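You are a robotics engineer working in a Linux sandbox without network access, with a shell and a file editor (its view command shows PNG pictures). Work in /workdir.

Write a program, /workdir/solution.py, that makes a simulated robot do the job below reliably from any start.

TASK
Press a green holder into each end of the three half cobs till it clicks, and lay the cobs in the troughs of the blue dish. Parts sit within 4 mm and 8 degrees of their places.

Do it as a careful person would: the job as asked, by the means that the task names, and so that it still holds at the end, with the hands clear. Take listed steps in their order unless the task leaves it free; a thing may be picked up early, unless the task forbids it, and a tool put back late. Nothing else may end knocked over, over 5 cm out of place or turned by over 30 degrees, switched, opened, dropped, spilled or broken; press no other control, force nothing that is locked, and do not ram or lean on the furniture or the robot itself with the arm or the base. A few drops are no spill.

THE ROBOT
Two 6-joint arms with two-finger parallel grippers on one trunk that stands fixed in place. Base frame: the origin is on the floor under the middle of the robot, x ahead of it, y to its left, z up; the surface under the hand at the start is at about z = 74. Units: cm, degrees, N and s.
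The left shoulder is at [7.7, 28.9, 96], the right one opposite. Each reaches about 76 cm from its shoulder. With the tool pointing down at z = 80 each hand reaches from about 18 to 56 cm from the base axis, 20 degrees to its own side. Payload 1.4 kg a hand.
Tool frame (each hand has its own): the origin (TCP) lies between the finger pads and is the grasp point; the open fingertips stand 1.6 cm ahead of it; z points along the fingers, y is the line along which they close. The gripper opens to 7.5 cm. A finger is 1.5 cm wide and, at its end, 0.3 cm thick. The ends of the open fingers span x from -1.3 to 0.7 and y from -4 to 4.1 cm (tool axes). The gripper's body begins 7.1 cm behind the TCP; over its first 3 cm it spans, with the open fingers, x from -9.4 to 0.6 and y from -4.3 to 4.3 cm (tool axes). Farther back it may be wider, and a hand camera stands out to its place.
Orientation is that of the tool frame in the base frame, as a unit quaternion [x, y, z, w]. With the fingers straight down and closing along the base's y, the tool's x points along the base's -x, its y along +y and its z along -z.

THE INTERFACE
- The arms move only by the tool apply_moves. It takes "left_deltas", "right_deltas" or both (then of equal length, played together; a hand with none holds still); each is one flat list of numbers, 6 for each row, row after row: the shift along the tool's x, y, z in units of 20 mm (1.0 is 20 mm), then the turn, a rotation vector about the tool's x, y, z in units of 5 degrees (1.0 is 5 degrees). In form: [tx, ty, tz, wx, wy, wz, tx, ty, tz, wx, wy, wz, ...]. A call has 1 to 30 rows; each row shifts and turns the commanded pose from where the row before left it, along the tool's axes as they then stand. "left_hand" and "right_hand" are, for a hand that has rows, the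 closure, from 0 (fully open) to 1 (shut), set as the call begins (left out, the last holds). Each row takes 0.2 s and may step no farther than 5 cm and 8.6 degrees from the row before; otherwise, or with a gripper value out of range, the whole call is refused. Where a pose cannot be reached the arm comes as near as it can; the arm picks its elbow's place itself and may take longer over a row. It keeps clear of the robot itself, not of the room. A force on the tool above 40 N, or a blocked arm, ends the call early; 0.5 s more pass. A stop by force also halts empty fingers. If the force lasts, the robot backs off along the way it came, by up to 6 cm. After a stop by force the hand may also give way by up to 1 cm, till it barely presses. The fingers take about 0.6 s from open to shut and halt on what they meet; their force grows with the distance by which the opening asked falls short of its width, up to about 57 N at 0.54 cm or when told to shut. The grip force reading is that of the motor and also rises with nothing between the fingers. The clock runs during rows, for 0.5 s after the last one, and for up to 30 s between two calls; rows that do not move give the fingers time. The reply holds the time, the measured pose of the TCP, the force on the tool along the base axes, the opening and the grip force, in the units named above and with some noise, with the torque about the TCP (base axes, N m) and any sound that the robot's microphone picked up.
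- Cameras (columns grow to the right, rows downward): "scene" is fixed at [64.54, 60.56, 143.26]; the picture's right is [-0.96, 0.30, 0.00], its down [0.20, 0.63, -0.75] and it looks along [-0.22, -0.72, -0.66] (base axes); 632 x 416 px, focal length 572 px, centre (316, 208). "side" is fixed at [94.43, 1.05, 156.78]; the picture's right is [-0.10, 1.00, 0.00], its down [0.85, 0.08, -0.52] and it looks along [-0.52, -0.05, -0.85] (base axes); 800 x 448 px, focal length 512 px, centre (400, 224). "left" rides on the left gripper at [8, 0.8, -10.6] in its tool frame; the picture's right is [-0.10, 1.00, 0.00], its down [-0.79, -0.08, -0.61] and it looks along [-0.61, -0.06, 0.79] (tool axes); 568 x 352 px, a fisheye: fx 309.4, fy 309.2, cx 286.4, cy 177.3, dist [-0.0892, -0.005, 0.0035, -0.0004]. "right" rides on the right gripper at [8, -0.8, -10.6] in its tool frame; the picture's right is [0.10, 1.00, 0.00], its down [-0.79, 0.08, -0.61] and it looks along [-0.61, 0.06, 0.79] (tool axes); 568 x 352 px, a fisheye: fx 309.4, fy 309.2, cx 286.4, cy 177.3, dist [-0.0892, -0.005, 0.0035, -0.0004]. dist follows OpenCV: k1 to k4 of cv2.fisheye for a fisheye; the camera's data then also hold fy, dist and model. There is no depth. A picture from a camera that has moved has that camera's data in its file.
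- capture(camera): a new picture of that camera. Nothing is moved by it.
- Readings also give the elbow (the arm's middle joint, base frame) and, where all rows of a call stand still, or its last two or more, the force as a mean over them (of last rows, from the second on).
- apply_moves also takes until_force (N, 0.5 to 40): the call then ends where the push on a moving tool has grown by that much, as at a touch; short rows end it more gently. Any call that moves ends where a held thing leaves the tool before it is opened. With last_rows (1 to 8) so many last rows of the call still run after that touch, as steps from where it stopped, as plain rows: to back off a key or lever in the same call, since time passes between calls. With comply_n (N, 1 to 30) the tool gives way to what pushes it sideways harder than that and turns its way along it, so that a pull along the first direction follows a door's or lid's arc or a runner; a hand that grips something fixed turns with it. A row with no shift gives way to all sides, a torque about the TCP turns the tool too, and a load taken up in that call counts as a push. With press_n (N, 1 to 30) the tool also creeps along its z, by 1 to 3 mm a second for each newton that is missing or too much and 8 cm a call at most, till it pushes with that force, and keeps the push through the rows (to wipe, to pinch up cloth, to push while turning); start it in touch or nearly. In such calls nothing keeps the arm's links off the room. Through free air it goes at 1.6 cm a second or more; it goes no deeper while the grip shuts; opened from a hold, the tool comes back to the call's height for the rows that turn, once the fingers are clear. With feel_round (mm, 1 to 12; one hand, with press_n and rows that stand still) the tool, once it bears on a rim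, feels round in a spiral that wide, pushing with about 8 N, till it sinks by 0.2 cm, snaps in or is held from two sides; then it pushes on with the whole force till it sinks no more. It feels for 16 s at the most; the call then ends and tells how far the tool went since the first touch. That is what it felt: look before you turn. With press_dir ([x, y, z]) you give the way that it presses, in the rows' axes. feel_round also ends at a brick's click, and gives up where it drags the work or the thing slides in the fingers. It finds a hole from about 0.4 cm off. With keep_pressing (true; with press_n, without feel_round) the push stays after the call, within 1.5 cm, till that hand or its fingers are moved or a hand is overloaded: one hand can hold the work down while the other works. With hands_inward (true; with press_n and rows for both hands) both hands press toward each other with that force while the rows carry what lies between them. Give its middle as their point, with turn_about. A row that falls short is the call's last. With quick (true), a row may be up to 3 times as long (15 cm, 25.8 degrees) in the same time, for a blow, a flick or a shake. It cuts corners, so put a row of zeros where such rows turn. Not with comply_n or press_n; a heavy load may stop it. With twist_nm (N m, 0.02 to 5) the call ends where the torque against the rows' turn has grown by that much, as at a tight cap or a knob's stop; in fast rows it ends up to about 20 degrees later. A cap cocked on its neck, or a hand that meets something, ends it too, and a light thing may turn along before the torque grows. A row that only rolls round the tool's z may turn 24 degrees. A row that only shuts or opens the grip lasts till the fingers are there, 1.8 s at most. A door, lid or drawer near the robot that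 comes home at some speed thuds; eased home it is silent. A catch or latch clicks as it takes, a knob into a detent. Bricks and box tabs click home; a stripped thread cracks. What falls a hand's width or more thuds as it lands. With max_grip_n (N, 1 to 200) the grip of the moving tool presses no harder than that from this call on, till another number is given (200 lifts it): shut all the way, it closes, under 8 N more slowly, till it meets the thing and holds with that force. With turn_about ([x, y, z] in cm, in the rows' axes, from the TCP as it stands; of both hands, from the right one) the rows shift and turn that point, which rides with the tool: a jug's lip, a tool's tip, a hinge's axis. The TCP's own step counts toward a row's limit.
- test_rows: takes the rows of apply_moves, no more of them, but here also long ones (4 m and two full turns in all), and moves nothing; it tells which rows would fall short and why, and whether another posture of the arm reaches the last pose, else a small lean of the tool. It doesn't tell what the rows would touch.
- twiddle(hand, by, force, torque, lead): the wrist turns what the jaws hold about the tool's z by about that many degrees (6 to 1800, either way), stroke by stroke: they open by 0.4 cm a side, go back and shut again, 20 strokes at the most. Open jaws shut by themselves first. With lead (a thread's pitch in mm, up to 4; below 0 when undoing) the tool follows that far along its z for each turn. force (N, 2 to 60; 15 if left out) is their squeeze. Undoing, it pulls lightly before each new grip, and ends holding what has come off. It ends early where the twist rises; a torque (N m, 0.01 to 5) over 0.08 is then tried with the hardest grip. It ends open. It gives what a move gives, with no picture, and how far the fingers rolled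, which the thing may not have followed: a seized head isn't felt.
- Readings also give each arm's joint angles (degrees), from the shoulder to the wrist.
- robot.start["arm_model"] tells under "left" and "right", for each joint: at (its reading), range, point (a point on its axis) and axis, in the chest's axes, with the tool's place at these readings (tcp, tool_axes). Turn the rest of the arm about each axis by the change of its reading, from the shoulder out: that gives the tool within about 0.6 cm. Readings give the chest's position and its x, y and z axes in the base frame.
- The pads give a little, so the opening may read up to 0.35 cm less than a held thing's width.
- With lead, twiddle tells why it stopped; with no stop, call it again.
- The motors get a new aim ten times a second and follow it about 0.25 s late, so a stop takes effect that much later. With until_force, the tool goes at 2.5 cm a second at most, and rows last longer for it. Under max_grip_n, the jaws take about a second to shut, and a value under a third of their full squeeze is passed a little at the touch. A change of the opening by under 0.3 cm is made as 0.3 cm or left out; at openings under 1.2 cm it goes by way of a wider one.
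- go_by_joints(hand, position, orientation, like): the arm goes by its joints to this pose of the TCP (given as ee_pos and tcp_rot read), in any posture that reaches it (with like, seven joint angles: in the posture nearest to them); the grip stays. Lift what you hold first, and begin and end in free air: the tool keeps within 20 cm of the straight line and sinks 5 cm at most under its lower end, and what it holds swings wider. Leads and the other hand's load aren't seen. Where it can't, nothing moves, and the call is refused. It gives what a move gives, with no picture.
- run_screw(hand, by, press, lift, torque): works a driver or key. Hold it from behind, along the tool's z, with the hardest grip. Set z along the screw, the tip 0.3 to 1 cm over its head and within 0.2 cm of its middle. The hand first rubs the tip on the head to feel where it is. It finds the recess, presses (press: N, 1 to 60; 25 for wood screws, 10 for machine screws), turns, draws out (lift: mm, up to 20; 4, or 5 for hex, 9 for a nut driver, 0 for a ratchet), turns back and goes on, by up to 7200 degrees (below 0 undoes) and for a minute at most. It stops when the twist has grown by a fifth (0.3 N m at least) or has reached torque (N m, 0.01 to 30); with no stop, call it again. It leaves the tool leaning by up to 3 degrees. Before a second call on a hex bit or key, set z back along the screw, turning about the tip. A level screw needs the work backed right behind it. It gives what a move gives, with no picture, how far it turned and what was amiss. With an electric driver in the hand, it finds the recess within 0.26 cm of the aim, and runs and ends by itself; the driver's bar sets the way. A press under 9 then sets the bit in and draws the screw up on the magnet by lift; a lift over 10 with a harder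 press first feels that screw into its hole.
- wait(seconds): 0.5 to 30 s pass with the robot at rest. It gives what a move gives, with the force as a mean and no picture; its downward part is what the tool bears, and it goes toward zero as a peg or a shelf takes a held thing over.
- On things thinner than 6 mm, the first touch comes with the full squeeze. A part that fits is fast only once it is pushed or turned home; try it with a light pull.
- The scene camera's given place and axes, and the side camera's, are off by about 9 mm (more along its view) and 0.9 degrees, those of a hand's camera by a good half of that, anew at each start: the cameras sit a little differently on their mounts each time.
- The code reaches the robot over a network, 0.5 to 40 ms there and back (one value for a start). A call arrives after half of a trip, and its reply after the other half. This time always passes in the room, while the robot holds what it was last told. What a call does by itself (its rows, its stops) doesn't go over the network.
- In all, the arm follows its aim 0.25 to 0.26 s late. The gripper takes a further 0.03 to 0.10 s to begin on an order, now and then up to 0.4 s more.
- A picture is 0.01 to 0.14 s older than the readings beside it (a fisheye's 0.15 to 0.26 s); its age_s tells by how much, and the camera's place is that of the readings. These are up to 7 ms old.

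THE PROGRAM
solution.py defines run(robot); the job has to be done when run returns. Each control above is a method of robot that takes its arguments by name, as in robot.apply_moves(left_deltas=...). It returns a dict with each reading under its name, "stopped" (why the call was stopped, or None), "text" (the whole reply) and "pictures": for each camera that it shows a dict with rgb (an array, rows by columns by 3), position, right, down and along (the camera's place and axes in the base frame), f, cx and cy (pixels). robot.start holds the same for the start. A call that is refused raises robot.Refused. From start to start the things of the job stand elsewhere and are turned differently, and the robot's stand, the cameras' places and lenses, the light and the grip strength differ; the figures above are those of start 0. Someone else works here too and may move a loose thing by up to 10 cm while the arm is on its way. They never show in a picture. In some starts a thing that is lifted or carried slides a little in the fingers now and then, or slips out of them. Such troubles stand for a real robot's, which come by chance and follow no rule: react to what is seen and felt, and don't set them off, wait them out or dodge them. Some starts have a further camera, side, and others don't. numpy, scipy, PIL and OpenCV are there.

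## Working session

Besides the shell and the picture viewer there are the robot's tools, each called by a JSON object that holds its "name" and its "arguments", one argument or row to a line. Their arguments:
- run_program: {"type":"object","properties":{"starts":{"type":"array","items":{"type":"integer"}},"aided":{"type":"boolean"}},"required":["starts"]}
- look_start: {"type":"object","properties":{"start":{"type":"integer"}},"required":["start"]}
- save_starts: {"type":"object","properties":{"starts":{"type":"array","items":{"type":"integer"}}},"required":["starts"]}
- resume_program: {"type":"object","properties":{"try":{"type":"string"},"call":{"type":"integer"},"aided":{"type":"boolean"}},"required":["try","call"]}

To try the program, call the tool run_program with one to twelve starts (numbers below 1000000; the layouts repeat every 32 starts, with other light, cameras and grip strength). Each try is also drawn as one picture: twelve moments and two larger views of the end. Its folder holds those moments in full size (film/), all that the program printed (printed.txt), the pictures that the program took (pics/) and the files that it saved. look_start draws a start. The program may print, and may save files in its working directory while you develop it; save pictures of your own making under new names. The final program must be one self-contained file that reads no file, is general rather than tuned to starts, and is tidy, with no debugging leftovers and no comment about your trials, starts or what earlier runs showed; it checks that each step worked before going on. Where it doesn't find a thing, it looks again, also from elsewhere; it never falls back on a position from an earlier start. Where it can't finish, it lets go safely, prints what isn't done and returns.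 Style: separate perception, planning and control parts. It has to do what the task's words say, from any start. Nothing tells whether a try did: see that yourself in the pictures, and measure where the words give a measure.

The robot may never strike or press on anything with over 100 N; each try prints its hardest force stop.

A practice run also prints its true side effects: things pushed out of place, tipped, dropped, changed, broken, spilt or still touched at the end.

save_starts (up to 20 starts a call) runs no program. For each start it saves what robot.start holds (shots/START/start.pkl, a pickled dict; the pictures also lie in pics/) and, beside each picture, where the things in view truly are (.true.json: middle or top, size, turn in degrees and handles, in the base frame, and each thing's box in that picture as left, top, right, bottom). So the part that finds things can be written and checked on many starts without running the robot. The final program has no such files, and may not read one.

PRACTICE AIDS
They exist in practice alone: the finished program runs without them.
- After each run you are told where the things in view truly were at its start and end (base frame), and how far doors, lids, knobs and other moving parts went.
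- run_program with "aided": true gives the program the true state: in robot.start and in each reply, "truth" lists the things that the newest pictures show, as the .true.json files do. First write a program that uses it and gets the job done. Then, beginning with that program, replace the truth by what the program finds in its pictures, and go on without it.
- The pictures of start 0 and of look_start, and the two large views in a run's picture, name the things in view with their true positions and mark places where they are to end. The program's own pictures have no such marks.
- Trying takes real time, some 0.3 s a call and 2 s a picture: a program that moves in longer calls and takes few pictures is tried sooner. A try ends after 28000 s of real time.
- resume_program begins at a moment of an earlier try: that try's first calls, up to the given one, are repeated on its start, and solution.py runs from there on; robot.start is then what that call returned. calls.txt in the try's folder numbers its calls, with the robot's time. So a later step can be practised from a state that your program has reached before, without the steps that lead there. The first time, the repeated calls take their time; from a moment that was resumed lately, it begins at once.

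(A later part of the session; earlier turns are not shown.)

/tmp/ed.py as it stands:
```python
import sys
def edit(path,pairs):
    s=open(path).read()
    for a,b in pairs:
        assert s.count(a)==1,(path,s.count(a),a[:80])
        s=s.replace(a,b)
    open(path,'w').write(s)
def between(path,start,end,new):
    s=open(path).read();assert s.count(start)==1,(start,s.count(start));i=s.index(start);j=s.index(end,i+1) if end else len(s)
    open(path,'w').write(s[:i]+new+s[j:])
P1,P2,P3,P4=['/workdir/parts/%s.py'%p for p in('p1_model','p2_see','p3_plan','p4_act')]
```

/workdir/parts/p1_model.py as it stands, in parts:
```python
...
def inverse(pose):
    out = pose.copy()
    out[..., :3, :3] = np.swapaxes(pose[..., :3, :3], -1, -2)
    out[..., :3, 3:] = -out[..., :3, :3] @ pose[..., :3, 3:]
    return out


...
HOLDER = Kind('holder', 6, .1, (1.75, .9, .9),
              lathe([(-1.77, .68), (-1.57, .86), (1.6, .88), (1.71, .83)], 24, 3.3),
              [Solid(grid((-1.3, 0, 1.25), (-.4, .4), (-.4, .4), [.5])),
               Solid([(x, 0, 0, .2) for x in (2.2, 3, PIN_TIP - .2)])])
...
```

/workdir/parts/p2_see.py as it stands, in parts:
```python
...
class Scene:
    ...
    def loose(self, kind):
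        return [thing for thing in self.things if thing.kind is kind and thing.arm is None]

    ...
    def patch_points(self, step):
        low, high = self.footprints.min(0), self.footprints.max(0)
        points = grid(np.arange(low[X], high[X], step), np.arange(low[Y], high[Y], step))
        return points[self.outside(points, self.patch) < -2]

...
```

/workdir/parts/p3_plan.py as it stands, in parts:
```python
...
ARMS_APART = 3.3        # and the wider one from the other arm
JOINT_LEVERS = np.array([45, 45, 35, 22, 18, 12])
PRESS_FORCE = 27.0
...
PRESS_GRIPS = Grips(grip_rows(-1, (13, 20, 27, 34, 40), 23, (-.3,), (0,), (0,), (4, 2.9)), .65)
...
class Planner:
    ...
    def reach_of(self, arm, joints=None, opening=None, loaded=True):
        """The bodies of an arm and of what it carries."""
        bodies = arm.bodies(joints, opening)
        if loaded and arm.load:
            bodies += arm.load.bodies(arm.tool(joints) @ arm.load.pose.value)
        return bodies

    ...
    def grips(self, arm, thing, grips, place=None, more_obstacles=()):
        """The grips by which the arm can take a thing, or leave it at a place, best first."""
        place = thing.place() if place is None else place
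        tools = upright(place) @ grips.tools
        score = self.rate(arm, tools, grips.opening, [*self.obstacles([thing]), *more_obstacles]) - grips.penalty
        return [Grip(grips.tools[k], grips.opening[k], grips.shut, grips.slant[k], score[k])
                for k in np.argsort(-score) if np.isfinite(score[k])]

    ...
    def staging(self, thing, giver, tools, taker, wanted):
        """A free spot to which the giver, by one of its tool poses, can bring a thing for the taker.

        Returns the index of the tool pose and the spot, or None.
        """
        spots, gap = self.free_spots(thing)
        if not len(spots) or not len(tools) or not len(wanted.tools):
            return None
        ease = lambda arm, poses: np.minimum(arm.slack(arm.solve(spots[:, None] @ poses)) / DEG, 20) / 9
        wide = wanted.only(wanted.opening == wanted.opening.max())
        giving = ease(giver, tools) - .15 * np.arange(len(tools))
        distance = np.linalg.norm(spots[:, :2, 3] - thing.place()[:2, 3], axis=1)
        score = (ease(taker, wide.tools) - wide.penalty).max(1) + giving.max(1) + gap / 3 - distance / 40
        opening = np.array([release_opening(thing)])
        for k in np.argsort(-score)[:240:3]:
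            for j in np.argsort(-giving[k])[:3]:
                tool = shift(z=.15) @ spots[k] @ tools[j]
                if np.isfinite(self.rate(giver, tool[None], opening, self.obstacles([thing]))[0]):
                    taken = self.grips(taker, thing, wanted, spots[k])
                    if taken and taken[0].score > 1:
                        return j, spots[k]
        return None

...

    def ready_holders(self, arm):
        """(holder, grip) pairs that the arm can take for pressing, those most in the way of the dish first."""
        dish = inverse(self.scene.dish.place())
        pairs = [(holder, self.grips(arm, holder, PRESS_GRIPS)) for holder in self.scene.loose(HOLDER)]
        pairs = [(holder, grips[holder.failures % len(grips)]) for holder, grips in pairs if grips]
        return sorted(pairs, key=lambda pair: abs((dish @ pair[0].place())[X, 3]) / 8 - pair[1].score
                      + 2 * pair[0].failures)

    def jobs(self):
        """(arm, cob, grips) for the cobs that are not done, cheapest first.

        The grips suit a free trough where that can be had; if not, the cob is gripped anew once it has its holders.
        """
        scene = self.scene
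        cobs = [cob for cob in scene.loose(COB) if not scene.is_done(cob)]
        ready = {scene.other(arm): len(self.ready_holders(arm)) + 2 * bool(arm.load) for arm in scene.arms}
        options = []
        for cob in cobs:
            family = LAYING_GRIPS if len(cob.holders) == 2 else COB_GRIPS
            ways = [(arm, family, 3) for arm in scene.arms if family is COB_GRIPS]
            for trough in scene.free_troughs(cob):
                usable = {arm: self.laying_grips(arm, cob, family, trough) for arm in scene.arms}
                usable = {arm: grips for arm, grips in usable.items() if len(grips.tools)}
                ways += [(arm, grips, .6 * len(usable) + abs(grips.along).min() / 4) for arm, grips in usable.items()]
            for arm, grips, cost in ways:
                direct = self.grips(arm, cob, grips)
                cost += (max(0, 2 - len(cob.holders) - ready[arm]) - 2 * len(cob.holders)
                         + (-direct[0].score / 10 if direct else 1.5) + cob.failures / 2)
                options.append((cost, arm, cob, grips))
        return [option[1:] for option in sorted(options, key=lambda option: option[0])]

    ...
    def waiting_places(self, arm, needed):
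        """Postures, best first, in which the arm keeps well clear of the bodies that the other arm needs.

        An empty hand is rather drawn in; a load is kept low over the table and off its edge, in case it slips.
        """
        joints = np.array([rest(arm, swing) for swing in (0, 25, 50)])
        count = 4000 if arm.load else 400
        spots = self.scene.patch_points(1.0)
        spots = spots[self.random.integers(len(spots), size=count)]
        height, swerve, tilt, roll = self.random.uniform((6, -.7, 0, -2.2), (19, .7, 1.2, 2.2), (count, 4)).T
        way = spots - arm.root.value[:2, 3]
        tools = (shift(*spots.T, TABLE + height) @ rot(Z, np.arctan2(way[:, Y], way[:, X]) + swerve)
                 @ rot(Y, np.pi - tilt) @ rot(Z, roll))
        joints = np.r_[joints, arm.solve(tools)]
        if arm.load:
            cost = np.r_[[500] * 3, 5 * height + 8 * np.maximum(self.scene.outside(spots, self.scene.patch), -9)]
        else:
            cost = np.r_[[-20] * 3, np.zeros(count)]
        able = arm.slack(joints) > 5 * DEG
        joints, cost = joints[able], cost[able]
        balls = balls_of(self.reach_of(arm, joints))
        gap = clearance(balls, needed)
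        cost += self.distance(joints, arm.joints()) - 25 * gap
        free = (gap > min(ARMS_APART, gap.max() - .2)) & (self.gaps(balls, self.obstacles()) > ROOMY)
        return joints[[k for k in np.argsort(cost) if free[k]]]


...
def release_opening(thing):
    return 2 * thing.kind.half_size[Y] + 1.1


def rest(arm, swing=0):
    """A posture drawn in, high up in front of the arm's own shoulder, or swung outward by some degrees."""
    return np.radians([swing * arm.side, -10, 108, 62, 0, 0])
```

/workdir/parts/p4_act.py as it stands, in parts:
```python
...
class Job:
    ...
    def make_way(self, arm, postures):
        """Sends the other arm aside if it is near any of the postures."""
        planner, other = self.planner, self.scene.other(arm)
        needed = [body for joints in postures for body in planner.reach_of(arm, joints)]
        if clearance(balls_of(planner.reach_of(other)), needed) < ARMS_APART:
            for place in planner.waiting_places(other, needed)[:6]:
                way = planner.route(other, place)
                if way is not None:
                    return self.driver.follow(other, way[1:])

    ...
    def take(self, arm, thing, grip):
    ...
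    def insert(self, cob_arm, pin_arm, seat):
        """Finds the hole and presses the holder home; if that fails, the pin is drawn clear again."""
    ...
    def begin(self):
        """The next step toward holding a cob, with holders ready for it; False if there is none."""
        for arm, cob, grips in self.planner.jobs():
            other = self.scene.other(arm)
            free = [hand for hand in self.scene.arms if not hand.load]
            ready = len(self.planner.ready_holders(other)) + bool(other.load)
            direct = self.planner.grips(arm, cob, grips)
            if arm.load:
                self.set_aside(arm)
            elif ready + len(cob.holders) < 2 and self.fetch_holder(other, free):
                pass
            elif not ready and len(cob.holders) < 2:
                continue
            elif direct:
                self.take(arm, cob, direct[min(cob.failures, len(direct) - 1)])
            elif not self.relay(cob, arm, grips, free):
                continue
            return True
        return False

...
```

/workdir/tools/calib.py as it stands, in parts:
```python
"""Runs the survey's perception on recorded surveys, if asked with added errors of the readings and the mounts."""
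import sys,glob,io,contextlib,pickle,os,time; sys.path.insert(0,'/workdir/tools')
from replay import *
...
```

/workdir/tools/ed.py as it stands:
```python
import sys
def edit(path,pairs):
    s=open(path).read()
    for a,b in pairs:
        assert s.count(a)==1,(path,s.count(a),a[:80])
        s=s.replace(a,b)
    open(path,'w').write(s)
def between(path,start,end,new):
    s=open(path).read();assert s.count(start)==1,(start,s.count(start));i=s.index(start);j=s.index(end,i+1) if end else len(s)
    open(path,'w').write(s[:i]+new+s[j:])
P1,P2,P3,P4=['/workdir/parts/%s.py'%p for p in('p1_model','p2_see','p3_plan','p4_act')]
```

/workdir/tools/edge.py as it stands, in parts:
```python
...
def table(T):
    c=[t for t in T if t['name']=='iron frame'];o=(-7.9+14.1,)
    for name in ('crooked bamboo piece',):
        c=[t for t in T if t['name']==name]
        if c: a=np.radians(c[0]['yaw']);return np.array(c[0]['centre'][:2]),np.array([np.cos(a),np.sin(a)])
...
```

```bash
cd /workdir && python3 - <<'E'
import sys; sys.path.insert(0,'/workdir/tools')
from ed import *
between(P3,"    def ready_holders(self, arm):","    def jobs(self):",'''    def cramps(self, arm, places):
        """Whether reaching for holders at these places leaves the other hand no room to wait over the table."""
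        shoulder, other = (each.root.value[:2, 3] for each in (arm, self.scene.other(arm)))
        spots = self.scene.patch_points(4.0)
        waiting = np.linspace(other, spots[np.linalg.norm(spots - other, axis=1) < 56], 6)[3:]
        reaching = np.linspace(shoulder, places[..., None, :2, 3], 6)[3:]
        apart = np.min([np.linalg.norm(point - waiting_point, axis=-1) for point in reaching for waiting_point in waiting], 0)
        return apart.max(-1, initial=0) < SIDE_BY_SIDE

    def ready_holders(self, arm):
        """(holder, grip) pairs that the arm can take for pressing, best first: easy ones, and those near the dish."""
        dish = inverse(self.scene.dish.place())
        pairs = [(holder, self.grips(arm, holder, PRESS_GRIPS)) for holder in self.scene.loose(HOLDER)]
        pairs = [(holder, grips[holder.failures % len(grips)]) for holder, grips in pairs if grips]
        return sorted(pairs, key=lambda pair: abs((dish @ pair[0].place())[X, 3]) / 8 - pair[1].score
                      + 2 * pair[0].failures + 3 * self.cramps(arm, pair[0].place()))

''')
edit(P3,[("JOINT_LEVERS =","SIDE_BY_SIDE = 22.0     # between the middles of the two arms, seen from above\nJOINT_LEVERS ="),
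("""        opening = np.array([release_opening(thing)])
        for k in np.argsort""","""        if wanted is PRESS_GRIPS:
            score -= self.cramps(taker, spots)
        opening = np.array([release_opening(thing)])
        for k in np.argsort"""),
("+ (-direct[0].score / 10 if direct else 1.5) + cob.failures / 2)","+ (-direct[0].score / 10 if direct else 1.5) + cob.failures / 2 + 2 * bool(arm.load))"),
("((6, -.7, 0, -2.2), (19, .7, 1.2, 2.2), (count, 4))","((6, -.6, 0, -1.7), (17, .6, 1, 1.7), (count, 4))"),
("count = 4000 if arm.load else 400","count = 2500 if arm.load else 300")])
edit(P4,[("""            for place in planner.waiting_places(other, needed)[:6]:
""","""            way_back = np.linspace(postures[0], rest(arm), 5)[1:3]
            needed += [body for joints in way_back for body in planner.reach_of(arm, joints)]
            for place in planner.waiting_places(other, needed)[:8]:
"""),
('''"""Sends the other arm aside if it is near any of the postures."""''','''"""Sends the other arm aside if it is near any of the postures, to where it does not lock this one in."""'''),
("""            ready = len(self.planner.ready_holders(other)) + bool(other.load)
            direct""","""            pairs = self.planner.ready_holders(other)
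            ready = len(pairs) + bool(other.load)
            cramping = [pair for pair in pairs if not pair[0].failures and self.planner.cramps(other, pair[0].place())]
            direct"""),
("""            elif direct:
                self.take(arm, cob""","""            elif direct and cramping and not other.load and len(cob.holders) < 2:
                self.take(other, *cramping[0])
            elif direct:
                self.take(arm, cob""")])
E
export OMP_NUM_THREADS=1 OPENBLAS_NUM_THREADS=1; cd tools; (timeout 570 python3 quick.py $(seq 0 2 30) -m > /tmp/q1.txt 2>&1 & timeout 570 python3 quick.py $(seq 1 2 31) -m > /tmp/q2.txt 2>&1; wait); cat /tmp/q1.txt /tmp/q2.txt | sed "s/'//g" | cut -c1-200
```

```text
0 OK 18s {dr: 2, ca: 6, se: 0} cobs L R R L {} prRl:h7/11
2 OK 18s {dr: 2, ca: 6, se: 0} cobs L R R R {} prRl:h5/12 prRl:h6/9
4 OK 17s {dr: 1, ca: 5, se: 0} cobs R R L {} prRl:h-5/21
6 OK 15s {dr: 2, ca: 6, se: 0} cobs L R R R {} prRl:h4/12 prRl:h-1/21
8 OK 12s {dr: 0, ca: 5, se: 0} cobs R R L {} prRl:h9/12 caLl:h-2/26
10 OK 15s {dr: 1, ca: 5, se: 0} cobs R R L {} prRl:h7/10 prRl:h5/10 prLr:h4/15
12 OK 14s {dr: 0, ca: 5, se: 0} cobs R R L {} prRl:h14/14
14 OK 14s {dr: 0, ca: 6, se: 0} cobs L L L {} prLr:h3/9 prLr:h12/17 prLr:h2/23 prLr:h2/25
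16 OK 9s {dr: 0, ca: 4, se: 0} cobs R R L {}
18 OK 17s {dr: 0, ca: 6, se: 0} cobs L L L {} prLr:h12/11 prLr:h4/16 prLr:h4/15 laLl:c5/17
20 OK 28s {dr: 2, ca: 9, se: 2} cobs L R R L L {} prLr:h11/12 prLr:h5/8
22 OK 12s {dr: 0, ca: 6, se: 0} cobs L L L {} prLr:h4/8 prLr:h5/11 prLr:h42/26 prLr:h42/26 prLr:h6/15 prLr:h6/11
24 OK 16s {dr: 1, ca: 7, se: 0} cobs L R R L {}
26 OK 22s {dr: 3, ca: 9, se: 2} cobs L L L R R L L {} prLr:h11/9
28 OK 25s {dr: 2, ca: 7, se: 1} cobs L L R R L {no free way to the cob: 1} prLr:h4/15
30 OK 9s {dr: 0, ca: 4, se: 0} cobs R R L {} prRl:h6/10 prRl:h7/8
1 OK 12s {dr: 1, ca: 2, se: 0} cobs R R L {} prRl:h9/11
3 OK 23s {dr: 2, ca: 5, se: 0} cobs L L R R L {} taRl:c6/16
5 OK 14s {dr: 1, ca: 6, se: 0} cobs L R R L {}
7 OK 17s {dr: 1, ca: 4, se: 0} cobs R R L {} prRl:h8/10
9 OK 14s {dr: 1, ca: 4, se: 0} cobs R R L {} prRl:h8/9 prLr:h6/9 prLl:c4/10 prLr:h6/9
11 OK 10s {dr: 0, ca: 3, se: 0} cobs R L L R {} prRl:h6/10
13 OK 12s {dr: 0, ca: 6, se: 0} cobs L L L {} prLr:h4/16 prLr:h7/16 prLr:h39/26 prLr:h39/26 prLr:h39/31 prLr:h39/26
15 OK 30s {dr: 3, ca: 7, se: 1} cobs R R L R {} prRl:h4/14 prLr:h-1/22
17 OK 13s {dr: 1, ca: 6, se: 0} cobs L R R L {}
19 OK 14s {dr: 2, ca: 4, se: 0} cobs L R L R {} prRl:h5/10 prRl:h5/9
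21 OK 16s {dr: 1, ca: 5, se: 0} cobs R R L {} prRl:h9/8 prRl:h7/8
23 OK 21s {dr: 1, ca: 6, se: 1} cobs R R L L {} prRl:h5/8 prRl:h12/12 prRl:h1/24 prLr:h5/13
25 OK 18s {dr: 2, ca: 5, se: 0} cobs L R R L {}
27 OK 16s {dr: 1, ca: 6, se: 1} cobs L R R L R {} prRl:h3/16 prLr:h4/12
29 OK 19s {dr: 1, ca: 6, se: 0} cobs R R L {} prLr:h5/9
31 OK 17s {dr: 0, ca: 8, se: 1} cobs L L L L {the hands cannot meet with these grips: 1} prLr:h42/26 prLr:h42/26 prLr:h8/13 prLr:h8/10 prLr:h10/14 prLr:h4/21 prLr:h6/14
```

```bash
cd /workdir && wc -l parts/*.py && cat tools/build.sh && cat parts/p3_plan.py
```

```text
   367 parts/p1_model.py
   768 parts/p2_see.py
   518 parts/p3_plan.py
   720 parts/p4_act.py
  2373 total
#!/bin/bash
# build.sh [dev|final] [out]
cd /workdir; out=${2:-solution.py}
python3 - "$1" "$out" <<'P'
import sys
s='\n\n'.join(open(f'/workdir/parts/{p}.py').read() for p in('p1_model','p2_see','p3_plan','p4_act'))
if sys.argv[1]=='dev': s+='\n\n'+open('/workdir/src/watchdog.py').read()+open('/workdir/src/dev.py').read()
open(sys.argv[2],'w').write(s)
P
# ======================================================================================
# Planning: grips, places, meetings of the hands and the ways between them
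# ======================================================================================

HOVER = 5.0             # height above a grip or a place from which the hand comes straight down
STANDOFF = 6.0          # how far out of its seat a holder starts, and the open hand ends
ROOMY = 1.2             # gap kept on the way,
ARMS_APART = 3.3        # and the wider one from the other arm
SIDE_BY_SIDE = 22.0     # between the middles of the two arms, seen from above
JOINT_LEVERS = np.array([45, 45, 35, 22, 18, 12])
PRESS_FORCE = 27.0
SERVO_LAG_LIMIT = .46   # a joint that lags its aim by much more counts as blocked
VIEW_ABOVE_FINGERS = 12 * DEG
LOOK_FLOOR = TABLE + 9
CROSSED_ROLLS = np.radians([90, -90])   # of the holder against the cob; these keep the two hands best apart
ANY_ROLL = np.radians([45, 90, 135, -45, -90, -135])
RAKE_HOVER = 3.0
RAKE_CONTACTS = np.array([(-.75, .6, -.5), (-.4, .5, .2), (-.1, .4, .85), (.1, .3, 1.4)])     # on a shut finger's back


class Grips:
    """Ways to grip a lying thing: tool poses in its frame, with the opening to come in with.

    A row holds: the side of the tool (along its x) to which the thing's +x points, how far the
    fingers slant toward that +x, where along the axis they grip, how far the hand leans round
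    the axis, a half turn of the thing or none, the opening, and a penalty.  The fingers end
    at a depth below the axis, and are told to shut as far as 'shut'.
    """

    def __init__(self, rows, depth, shut=0.0):
        self.rows, self.depth, self.shut = rows, depth, shut
        side, self.slant, self.along, lean, turned, self.opening, penalty = rows.T
        self.penalty = penalty - penalty.min(initial=np.inf)
        slant, lean = self.slant * DEG, lean * DEG
        down_x, down_z = -side * np.sin(slant), np.cos(slant)
        deep = depth - np.abs(np.sin(lean)) * self.opening / 2
        back = (deep - .485 * np.abs(down_x)) / (.5 * down_x + down_z)
        self.tools = (rot(Z, turned * np.pi) @ shift(self.along) @ rot(X, lean) @ rot(Y, -slant)
                      @ rot(Z, np.pi * (side > 0)) @ rot(Y, np.pi) @ shift(back / 2 - TIP[X], 0, back - TIP[Z]))

    def only(self, mask):
        return Grips(self.rows[mask], self.depth, self.shut)


def grip_rows(side, slants, best, alongs, leans, turns, openings):
    rows = grid([side], slants, alongs, leans, turns, openings)
    penalty = (abs(rows[:, 1] - best) / 25 + abs(rows[:, 2] - alongs[0]) + abs(rows[:, 3]) / 10
               + (openings[0] - rows[:, 5]) / 2)
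    return np.c_[rows, penalty]


# For pressing, the pin points away from the hand's camera, which then sees the hole just beyond it.
PRESS_GRIPS = Grips(grip_rows(-1, (13, 20, 27, 34, 40), 23, (-.3,), (0,), (0,), (4, 2.9)), .65)
COB_GRIPS = Grips(grip_rows(-1, (0, 8, 15, 22, 30), 12, (0,), (0,), (0, 1), (6.6, 5.6)), 1.1)
LAYING_GRIPS = Grips(grip_rows(-1, (0, 8, 15, 22, 30, 36, 42), 12, (0, -1.2, -2.4, -3.5), (0, -10, 10), (0, 1),
                               (6.6, 5.6)), 1.1)
LAYING_ROLLS = rot(X, np.radians([0, -6, 6]))
# A holder is carried with a mild squeeze: a hard one could shoot it out of leaning fingers.
CARRY_GRIPS = {
    HOLDER: Grips(np.concatenate([grip_rows(side, (-42, -35, -25, -12, 0, 12, 25, 35, 42), 0, (0, -.9, .9),
                                            (0, -12, 12, -22, 22), (0,), (3.6, 2.7)) for side in (-1, 1)]), .65, 1.45),
    COB: Grips(np.concatenate([grip_rows(-1, (-30, -15, 0, 15, 30, 40), 10, (0, -2, 2), leans, (0, 1), openings)
                               for leans, openings in (((0, -12, 12), (6.6, 5.6)), ((-23, 23, -33, 33), (5.5,)))]), 1.9)}


@dataclass
class Grip:
    tool: np.ndarray
    opening: float
    shut: float
    slant: float
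    score: float


@dataclass
class Rake:
    """A stroke of the shut fingers, laid over the far edge of a holder."""
    arm: Arm
    tool: np.ndarray
    pull: np.ndarray
    lane: list      # the bodies that hand and holder sweep


@dataclass
class Meeting:
    """Where the cob is held for a press, and the seat of the holder in the cob's frame."""
    cob: np.ndarray
    seat: np.ndarray


class Planner:
    def __init__(self, scene):
        self.scene = scene
        self.random = np.random.default_rng(0)
        self.looks = {arm: [rest(arm)] for arm in scene.arms}
        self.lanes = []     # bodies that things are not to be put into: the lanes kept for raking,
        self.shunned = []   # and places where putting something down has failed

    # ---- what is free

    def obstacles(self, ignore=()):
        lying = [thing for thing in self.scene.things if thing.arm is None and thing not in ignore]
        return TORSO + self.scene.fixtures + [body for thing in lying for body in thing.bodies()]

    def laid_cobs(self):
        """The bodies that will stand in the dish when the job is done."""
        parts = [(COB, np.eye(4))] + [(HOLDER, mouth(end) @ SEATED) for end in (-1, 1)]
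        return [(solid, trough @ local) for trough in self.scene.troughs() for kind, local in parts for solid in kind.solids]

    def reach_of(self, arm, joints=None, opening=None, loaded=True):
        """The bodies of an arm and of what it carries."""
        bodies = arm.bodies(joints, opening)
        if loaded and arm.load:
            bodies += arm.load.bodies(arm.tool(joints) @ arm.load.pose.value)
        return bodies

    def gaps(self, balls, obstacles):
        """Least gap from the obstacles, the table, what may lie beside the parts and the room beyond."""
        height = balls[..., Z] - balls[..., 3] - TABLE
        beside = np.maximum(height - 3, 3.5 - self.scene.outside(balls, self.scene.patch))
        room = -self.scene.outside(balls, self.scene.fence) - balls[..., 3]
        return np.minimum(np.minimum(np.minimum(height, beside), room).min(-1), clearance(balls, obstacles))

    def rate(self, arm, tools, openings, obstacles, lift=HOVER, leeway=False):
        """Score for coming straight down to each tool pose; -inf where that cannot be done."""
        joints = arm.solve(shift(z=np.array([0, lift / 2, lift]))[:, None] @ tools)
        slack = arm.slack(joints).min(0)
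        score = np.full(len(tools), -np.inf)
        able = np.flatnonzero(slack > (0 if leeway else 3 * DEG))
        if able.size:
            gap = self.gaps(balls_of(arm.bodies(joints[:, able], openings[able])), obstacles).min(0) + .1 * leeway
            score[able] = np.where(gap > .08, np.minimum(slack[able] / DEG, 18) / 9 + 4 * np.minimum(gap, .3), -np.inf)
        return score

    # ---- grips and places

    def grips(self, arm, thing, grips, place=None, more_obstacles=()):
        """The grips by which the arm can take a thing, or leave it at a place, best first."""
        place = thing.place() if place is None else place
        tools = upright(place) @ grips.tools
        score = self.rate(arm, tools, grips.opening, [*self.obstacles([thing]), *more_obstacles]) - grips.penalty
        return [Grip(grips.tools[k], grips.opening[k], grips.shut, grips.slant[k], score[k])
                for k in np.argsort(-score) if np.isfinite(score[k])]

    def laying_grips(self, arm, cob, grips, trough):
        """Those of the cob grips with which the arm can also lay the cob in the trough."""
        tools = (shift(z=.35) @ trough @ LAYING_ROLLS[:, None] @ grips.tools).reshape(-1, 4, 4)
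        score = self.rate(arm, tools, np.full(len(tools), release_opening(cob)), self.obstacles([cob]))
        either_way_round = np.isfinite(score).reshape(len(LAYING_ROLLS), -1, 2, 2).any((0, 2))
        return grips.only(either_way_round.repeat(2, 0).ravel())

    def laying_place(self, arm):
        """The pose in a free trough, far ones first, at which the arm can best leave its cob; or None."""
        places = [trough @ roll @ rot(Z, turn) @ arm.load.roll for trough in self.scene.free_troughs(arm.load)
                  for roll in LAYING_ROLLS for turn in (0, np.pi)]
        places = np.reshape(places, (-1, 4, 4))
        return self.best_place(arm, places, np.linalg.norm(places[:, :2, 3], axis=1) / 2 - 8 * abs(places[:, Z, Y]))

    def best_place(self, arm, places, bonus=0):
        """The place, of several, at which the arm can best leave what it holds."""
        if not len(places):
            return None
        tools = shift(z=.35) @ places @ inverse(arm.load.pose.value)
        score = self.rate(arm, tools, np.full(len(tools), release_opening(arm.load)), self.obstacles()) + bonus
        return places[np.argmax(score)] if np.isfinite(score.max()) else None

    def free_spots(self, thing):
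        """Poses on the table among the parts at which a thing would lie free, and their gaps."""
        spots = self.scene.patch_points(2.0)
        turns = np.arange(24) * 15 * DEG
        poses = (shift(*spots.T, TABLE + thing.kind.half_size[Z])[:, None] @ rot(Z, turns)).reshape(-1, 4, 4)
        balls = balls_of(thing.bodies(poses))
        gap = clearance(balls, self.obstacles([thing]) + self.laid_cobs() + self.lanes + self.shunned)
        free = (gap > 1.5) & (self.scene.outside(balls, self.scene.patch).max(-1) < -1)
        return poses[free], gap[free]

    def resting_place(self, arm):
        """A free spot near by at which the arm can leave its load: level if it can, or else on one end; or None."""
        thing = arm.load
        spots, gaps = self.free_spots(thing)
        spots = spots[np.argsort(np.linalg.norm(spots[:, :3, 3] - thing.place()[:3, 3], axis=1) - 6 * gaps)]
        for pitch, first in itertools.product(np.radians([0, -10, 10, -20, 20]), range(0, min(len(spots), 1800), 600)):
            tilt = shift(z=thing.kind.half_size[X] * abs(np.sin(pitch))) @ rot(Y, pitch)
            place = self.best_place(arm, spots[first:first + 600] @ tilt @ thing.roll)
            if place is not None:
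                return place
        return None

    def staging(self, thing, giver, tools, taker, wanted):
        """A free spot to which the giver, by one of its tool poses, can bring a thing for the taker.

        Returns the index of the tool pose and the spot, or None.
        """
        spots, gap = self.free_spots(thing)
        if not len(spots) or not len(tools) or not len(wanted.tools):
            return None
        ease = lambda arm, poses: np.minimum(arm.slack(arm.solve(spots[:, None] @ poses)) / DEG, 20) / 9
        wide = wanted.only(wanted.opening == wanted.opening.max())
        giving = ease(giver, tools) - .15 * np.arange(len(tools))
        distance = np.linalg.norm(spots[:, :2, 3] - thing.place()[:2, 3], axis=1)
        score = (ease(taker, wide.tools) - wide.penalty).max(1) + giving.max(1) + gap / 3 - distance / 40
        if wanted is PRESS_GRIPS:
            score -= self.cramps(taker, spots)
        opening = np.array([release_opening(thing)])
        for k in np.argsort(-score)[:240:3]:
            for j in np.argsort(-giving[k])[:3]:
                tool = shift(z=.15) @ spots[k] @ tools[j]
                if np.isfinite(self.rate(giver, tool[None], opening, self.obstacles([thing]))[0]):
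                    taken = self.grips(taker, thing, wanted, spots[k])
                    if taken and taken[0].score > 1:
                        return j, spots[k]
        return None

    def relay(self, thing, taker, wanted, givers):
        """(arm, grip, spot): a move of the thing after which the taker can grip it as wanted, or is nearer to that."""
        carry = CARRY_GRIPS[thing.kind]
        options = [(arm, self.grips(arm, thing, carry)) for arm in givers]
        options = sorted([option for option in options if option[1]], key=lambda option: -option[1][0].score)
        for second_hand in (False, True):
            for giver, grips in options:
                grips = list({(grip.slant, grip.tool[0, 0] > 0): grip for grip in grips[::-1]}.values())
                grips.sort(key=lambda grip: -grip.score)
                tools = np.array([grip.tool for grip in grips[:8]])
                goal = (giver, carry.only(carry.penalty < .5)) if second_hand else (taker, wanted)
                found = None if second_hand and grips[0].score > 2 else self.staging(thing, giver, tools, *goal)
                if found:
                    return giver, grips[found[0]], found[1]
        return None

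    def ease_of_grip(self, holder, more_obstacles=()):
        """The score of the best grip by which any arm can pick a holder up."""
        return max((grip.score for arm in self.scene.arms
                    for grip in self.grips(arm, holder, CARRY_GRIPS[HOLDER], None, more_obstacles)), default=-np.inf)

    def beyond_grip(self):
        """The holders that no arm can pick up, at least once the dish is filled; nearest first."""
        far = [holder for holder in self.scene.loose(HOLDER) if np.isinf(self.ease_of_grip(holder, self.laid_cobs()))]
        return sorted(far, key=lambda holder: 10 * holder.failures
                      + min(np.linalg.norm((holder.place() - arm.root.value)[:3, 3]) for arm in self.scene.arms))

    def rake(self, holder, arms, ignore=()):
        """The best stroke that draws a holder nearer; None if there is none."""
        obstacles = self.obstacles([holder, *ignore])
        place = holder.place()
        best, best_score = None, -np.inf
        for arm, swerve in itertools.product(arms, (0, -15, 15, -30, 30, -45, 45)):
            way = (place - arm.root.value)[:2, 3]
            azimuth = np.arctan2(way[Y], way[X]) + swerve * DEG
            tools, penalty = raking_tools(place, azimuth)
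            score = self.rate(arm, tools, np.zeros(len(tools)), obstacles, RAKE_HOVER) - penalty
            lane = []
            for length in np.arange(0, 13, 2):
                pull = shift(*-length * rot(Z, azimuth)[:3, X])
                tools, score, penalty = (values[np.isfinite(score)] for values in (tools, score, penalty))
                balls = balls_of(holder.bodies(pull @ place))
                room = clearance(balls, obstacles)
                if not len(tools) or length and (room < .4 or self.scene.outside(balls, self.scene.patch).max() > 1):
                    break
                hands = balls_of(arm.bodies(arm.solve(pull @ tools), np.zeros(len(tools))))
                gap = clearance(hands, obstacles)
                rating = self.rate(arm, pull @ tools, np.zeros(len(tools)), obstacles, RAKE_HOVER) - penalty
                score = np.where(gap > .6, np.minimum(score, rating + np.minimum(gap, 2) - 2), -np.inf)
                total = score.max() + min(room, 2.5) + length * np.cos(swerve * DEG) / 2.5 - abs(swerve) / 30
                lane.append(pull)
                if length >= 4 and total > best_score:
                    best, best_score = (arm, tools[np.argmax(score)], list(lane)), total
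        if best is None:
            return None
        arm, tool, lane = best
        swept = [body for pull in lane[::-2] for body in holder.bodies(pull @ place) + arm.bodies(arm.solve(pull @ tool), 0)]
        return Rake(arm, tool, lane[-1][:3, 3], swept)

    def blockers(self, holders):
        """Keeps lanes for raking the holders, and returns the things that lie in these."""
        movable = self.scene.loose(HOLDER) + self.scene.loose(COB)
        rakes = [self.rake(holder, self.scene.arms, movable) for holder in holders]
        self.lanes = [body for rake in rakes if rake for body in rake.lane]
        return [thing for thing in movable if thing not in holders and clearance(balls_of(thing.bodies()), self.lanes) < 1]

    # ---- the order of the work

    def cramps(self, arm, places):
        """Whether reaching for holders at these places leaves the other hand no room to wait over the table."""
        shoulder, other = (each.root.value[:2, 3] for each in (arm, self.scene.other(arm)))
        spots = self.scene.patch_points(4.0)
        waiting = np.linspace(other, spots[np.linalg.norm(spots - other, axis=1) < 56], 6)[3:]
        reaching = np.linspace(shoulder, places[..., None, :2, 3], 6)[3:]
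        apart = np.min([np.linalg.norm(point - waiting_point, axis=-1) for point in reaching for waiting_point in waiting], 0)
        return apart.max(-1, initial=0) < SIDE_BY_SIDE

    def ready_holders(self, arm):
        """(holder, grip) pairs that the arm can take for pressing, best first: easy ones, and those near the dish."""
        dish = inverse(self.scene.dish.place())
        pairs = [(holder, self.grips(arm, holder, PRESS_GRIPS)) for holder in self.scene.loose(HOLDER)]
        pairs = [(holder, grips[holder.failures % len(grips)]) for holder, grips in pairs if grips]
        return sorted(pairs, key=lambda pair: abs((dish @ pair[0].place())[X, 3]) / 8 - pair[1].score
                      + 2 * pair[0].failures + 3 * self.cramps(arm, pair[0].place()))

    def jobs(self):
        """(arm, cob, grips) for the cobs that are not done, cheapest first.

        The grips suit a free trough where that can be had; if not, the cob is gripped anew once it has its holders.
        """
        scene = self.scene
        cobs = [cob for cob in scene.loose(COB) if not scene.is_done(cob)]
        ready = {scene.other(arm): len(self.ready_holders(arm)) + 2 * bool(arm.load) for arm in scene.arms}
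        options = []
        for cob in cobs:
            family = LAYING_GRIPS if len(cob.holders) == 2 else COB_GRIPS
            ways = [(arm, family, 3) for arm in scene.arms if family is COB_GRIPS]
            for trough in scene.free_troughs(cob):
                usable = {arm: self.laying_grips(arm, cob, family, trough) for arm in scene.arms}
                usable = {arm: grips for arm, grips in usable.items() if len(grips.tools)}
                ways += [(arm, grips, .6 * len(usable) + abs(grips.along).min() / 4) for arm, grips in usable.items()]
            for arm, grips, cost in ways:
                direct = self.grips(arm, cob, grips)
                cost += (max(0, 2 - len(cob.holders) - ready[arm]) - 2 * len(cob.holders)
                         + (-direct[0].score / 10 if direct else 1.5) + cob.failures / 2 + 2 * bool(arm.load))
                options.append((cost, arm, cob, grips))
        return [option[1:] for option in sorted(options, key=lambda option: option[0])]

    # ---- where the hands meet

    def meeting(self, cob_arm, pin_arm, ends, rolls=CROSSED_ROLLS):
        """Where the hands can bring holder and cob together and press hardest; (end, Meeting) or None."""
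        cob, holder = cob_arm.load, pin_arm.load
        seats = [(end, mouth(end) @ SEATED @ rot(X, roll)) for end in ends for roll in rolls]
        spots = self.scene.patch_points(2.0)
        count = 12000
        obstacles = self.obstacles()
        found = []
        for end, seat in seats:
            places = shift(*spots[self.random.integers(len(spots), size=count)].T,
                           self.random.uniform(TABLE + 6, TABLE + 24, count))
            places[:, :3, :3] = Rotation.random(count, random_state=self.random).as_matrix()
            for spread in (1, .5, 0):
                score, pairs = self.rate_meetings(cob_arm, pin_arm, places, seat, obstacles)
                order = np.argsort(-score)[:40]
                places, score, pairs = places[order], score[order], pairs[:, order]
                if spread:
                    steps = self.random.normal(size=(40 * 40, 6)) * spread * np.array([2.5] * 3 + [10 * DEG] * 3)
                    moved = shift(*steps[:, :3].T)
                    moved[:, :3, :3] = Rotation.from_rotvec(steps[:, 3:]).as_matrix()
                    places = np.r_[places, np.repeat(places, 40, 0) @ moved]
            found += [(value, end, Meeting(place, seat), pairs[:, k])
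                      for k, (value, place) in enumerate(zip(score, places)) if np.isfinite(value)]
        for _, end, meeting, (holding, seated, apart) in sorted(found, key=lambda entry: -entry[0]):
            way = np.linspace(seated, apart, 3)
            hand = balls_of(pin_arm.bodies(way, 3.5))
            if clearance(hand, cob_arm.bodies(holding)).min() > .9:
                return end, meeting
        return None

    def rate_meetings(self, cob_arm, pin_arm, places, seat, obstacles):
        """Scores of cob poses for a press, and the joints: cob arm, pin arm seated and pin arm apart."""
        in_hand = inverse(pin_arm.load.pose.value)
        seats = places @ seat
        joints = np.array([cob_arm.solve(places @ inverse(cob_arm.load.pose.value)), pin_arm.solve(seats @ in_hand),
                           pin_arm.solve(seats @ shift(-STANDOFF) @ in_hand)])
        arms = (cob_arm, pin_arm, pin_arm)
        slack = np.min([arm.slack(angles) for arm, angles in zip(arms, joints)], 0)
        able = np.flatnonzero((slack > 5 * DEG) & (self.scene.outside(places[:, :3, 3], self.scene.patch) < -2))
        score = np.full(len(places), -np.inf)
        slack, lag, aims = slack[able], np.zeros(len(able)), joints[:2].copy()
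        for arm, angles, push in ((cob_arm, aims[0], -PRESS_FORCE), (pin_arm, aims[1], PRESS_FORCE)):
            give = joint_torques(arm.frames(angles[able]), seats[able, :3, 3], push * seats[able, :3, X]) / STIFFNESS
            angles[able] += give * (1 + FLEX_SHARE)
            slack = np.minimum(slack, arm.slack(angles[able]) + 4 * DEG)
            lag = np.maximum(lag, np.abs(give).max(-1))
        travel = sum(self.distance(joints[k, able], arms[k].joints()) for k in (0, 2))
        score[able] = (np.minimum(slack / DEG, 20) / 8 - 25 * np.maximum(lag - SERVO_LAG_LIMIT, 0) - 2 * lag
                       - travel / 80 - (places[able, Z, 3] - TABLE) / 8)
        score[able[slack < 6 * DEG]] = -np.inf
        keep = np.argsort(-score)[:250]
        keep = keep[np.isfinite(score[keep])]
        balls = [balls_of(self.reach_of(arm, angles[keep])) for arm, angles in zip(arms, joints)]
        gap = np.min([self.gaps(some, obstacles) for some in balls], 0)
        thick = [some[:, :sum(len(solid.balls) for _, solid in cob_arm.links)] for some in balls[:2]]
        between = np.linalg.norm(thick[0][:, :, None, :3] - thick[1][:, None, :, :3], axis=-1)
        between = (between - thick[0][:, :, None, 3] - thick[1][:, None, :, 3]).min((1, 2), initial=FAR)
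        aimed = [balls_of(arm.bodies(angles[keep] - arm.zero.value)) for arm, angles in zip(arms, aims)]
        gap = np.min([gap - .5, between, *(clearance(some, TORSO) for some in aimed)], 0)
        result = np.full(len(places), -np.inf)
        result[keep] = score[keep] + np.minimum(gap, 2.5) - 20 * (gap < 1)
        return np.where(result > -15, result, -np.inf), joints

    # ---- looking

    def view(self, arm, target):
        """A posture from which the arm's camera sees a point, unlike those of its last looks; or None."""
        count = 4000
        azimuth, tilt, roll, distance = self.random.uniform((-np.pi, 5 * DEG, -np.pi, 24), (np.pi, 60 * DEG, np.pi, 58),
                                                            (count, 4)).T
        cameras = (shift(*target) @ rot(Z, azimuth) @ rot(Y, np.pi - tilt) @ rot(Z, roll) @ shift(z=-distance)
                   @ rot(X, -VIEW_ABOVE_FINGERS))
        joints = arm.solve(cameras @ inverse(self.scene.cameras[arm.name].value))
        novelty = np.linalg.norm(joints[:, None, 3:] - np.array(self.looks[arm][-8:])[:, 3:], axis=-1).min(1)
        score = 4 * np.minimum(novelty, .7) - distance / 8 - tilt - self.distance(joints, arm.joints()) / 40
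        able = np.flatnonzero((arm.slack(joints) > 8 * DEG) & (abs(joints[:, 5]) < 80 * DEG))
        able = able[np.argsort(-score[able])[:300]]
        other = self.reach_of(self.scene.other(arm))
        balls = balls_of(self.reach_of(arm, joints[able]))
        roomy = ((self.gaps(balls, self.obstacles()) > 2.5) & (clearance(balls, other) > ARMS_APART)
                 & ((balls[..., Z] - balls[..., 3]).min(-1) > LOOK_FLOOR))
        for k in able[roomy]:
            if not hidden(cameras[k, :3, 3], np.array([target]), other, 2).any():
                self.looks[arm].append(joints[k])
                return joints[k]
        return None

    # ---- ways

    @staticmethod
    def distance(first, second):
        return np.linalg.norm((first - second) * JOINT_LEVERS, axis=-1)

    def route(self, arm, goal):
        """Corners, in joint angles, of a free way to the goal; None if none is found."""
        start = arm.joints()
        obstacles, other = self.obstacles(), self.reach_of(self.scene.other(arm))

        def gaps(joints):
            balls = balls_of(self.reach_of(arm, joints))
            return np.minimum(self.gaps(balls, obstacles), clearance(balls, other) * ROOMY / ARMS_APART)

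        ends = np.array([start, goal])
        end_gaps = gaps(ends)
        if end_gaps[1] < 0:
            return None

        def free(joints):
            allowed = (end_gaps - .15 + .08 * self.distance(joints[:, None], ends)).min(1)
            return gaps(joints) > np.minimum(ROOMY, allowed)

        def passable(first, second):
            return free(np.linspace(first, second, int(self.distance(first, second) / 1.2) + 2)).all()

        if passable(start, goal):
            return ends
        lifted = arm.solve(shift(z=np.array([2, 5, 9]))[:, None] @ arm.tool(ends)).reshape(-1, 6)
        for spread in (8, 16, 30):
            along = np.clip(self.random.uniform(-.2, 1.2, (300, 1)), 0, 1)
            scatter = self.random.normal(size=(300, 6)) * self.random.uniform(.2, 1, (300, 1)) * spread / JOINT_LEVERS
            nodes = np.r_[lifted, start + along * (goal - start) + scatter]
            nodes = np.r_[ends, nodes[(arm.slack(nodes) > 2 * DEG) & free(nodes)][:90]]
            cost = self.distance(nodes[:, None], nodes) ** 1.1
            proven = set()
            for _ in range(250):
                before = dijkstra(cost, indices=1, return_predecessors=True)[1]
                if before[0] < 0:
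                    break
                way = [0]
                while way[-1] != 1:
                    way.append(before[way[-1]])
                for a, b in zip(way, way[1:]):
                    if (a, b) not in proven and not passable(nodes[a], nodes[b]):
                        cost[a, b] = cost[b, a] = 0
                        break
                    proven.add((a, b))
                else:
                    return nodes[way]
        return None

    def waiting_places(self, arm, needed):
        """Postures, best first, in which the arm keeps well clear of the bodies that the other arm needs.

        An empty hand is rather drawn in; a load is kept low over the table and off its edge, in case it slips.
        """
        joints = np.array([rest(arm, swing) for swing in (0, 25, 50)])
        count = 2500 if arm.load else 300
        spots = self.scene.patch_points(1.0)
        spots = spots[self.random.integers(len(spots), size=count)]
        height, swerve, tilt, roll = self.random.uniform((6, -.6, 0, -1.7), (17, .6, 1, 1.7), (count, 4)).T
        way = spots - arm.root.value[:2, 3]
        tools = (shift(*spots.T, TABLE + height) @ rot(Z, np.arctan2(way[:, Y], way[:, X]) + swerve)
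                 @ rot(Y, np.pi - tilt) @ rot(Z, roll))
        joints = np.r_[joints, arm.solve(tools)]
        if arm.load:
            cost = np.r_[[500] * 3, 5 * height + 8 * np.maximum(self.scene.outside(spots, self.scene.patch), -9)]
        else:
            cost = np.r_[[-20] * 3, np.zeros(count)]
        able = arm.slack(joints) > 5 * DEG
        joints, cost = joints[able], cost[able]
        balls = balls_of(self.reach_of(arm, joints))
        gap = clearance(balls, needed)
        cost += self.distance(joints, arm.joints()) - 25 * gap
        free = (gap > min(ARMS_APART, gap.max() - .2)) & (self.gaps(balls, self.obstacles()) > ROOMY)
        return joints[[k for k in np.argsort(cost) if free[k]]]


def upright(place):
    """The pose of a lying thing, rolled about its axis till its y is level."""
    axis = place[:3, X]
    return shift(*place[:3, 3]) @ rot(Z, heading(place)) @ rot(Y, -np.arcsin(np.clip(axis[Z], -1, 1)))


def raking_tools(place, azimuth):
    """Tool poses, pointing along an azimuth, with a finger's back on the far top edge of a holder; and penalties."""
    out = rot(Z, azimuth)[:3, X]
    edge = min(np.array(HOLDER.half_size[:2]) / (abs(out @ upright(place)[:3, :2]) + 1e-6)) - .15
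    tilt, roll, contact = grid(np.arange(30, 67, 4), (-105, -90, 90, 105), range(len(RAKE_CONTACTS) + 1)).T
    turns = rot(Z, azimuth) @ rot(Y, np.pi - tilt * DEG) @ rot(Z, roll * DEG)
    points = RAKE_CONTACTS[np.minimum(contact, len(RAKE_CONTACTS) - 1).astype(int)]
    points[:, Y] *= -np.sign(turns[:, Z, Y])
    on_top = contact == len(RAKE_CONTACTS)
    touched = place[:3, 3] + np.where(on_top, .3, edge)[:, None] * out + (HOLDER.half_size[Z] - .1) * UP
    return shift(*touched.T) @ turns @ shift(*-points.T), tilt / 20 + (abs(roll) - 90) / 25 + .2 * contact ** 2 + 3 * on_top


def release_opening(thing):
    return 2 * thing.kind.half_size[Y] + 1.1


def rest(arm, swing=0):
    """A posture drawn in, high up in front of the arm's own shoulder, or swung outward by some degrees."""
    return np.radians([swing * arm.side, -10, 108, 62, 0, 0])
```

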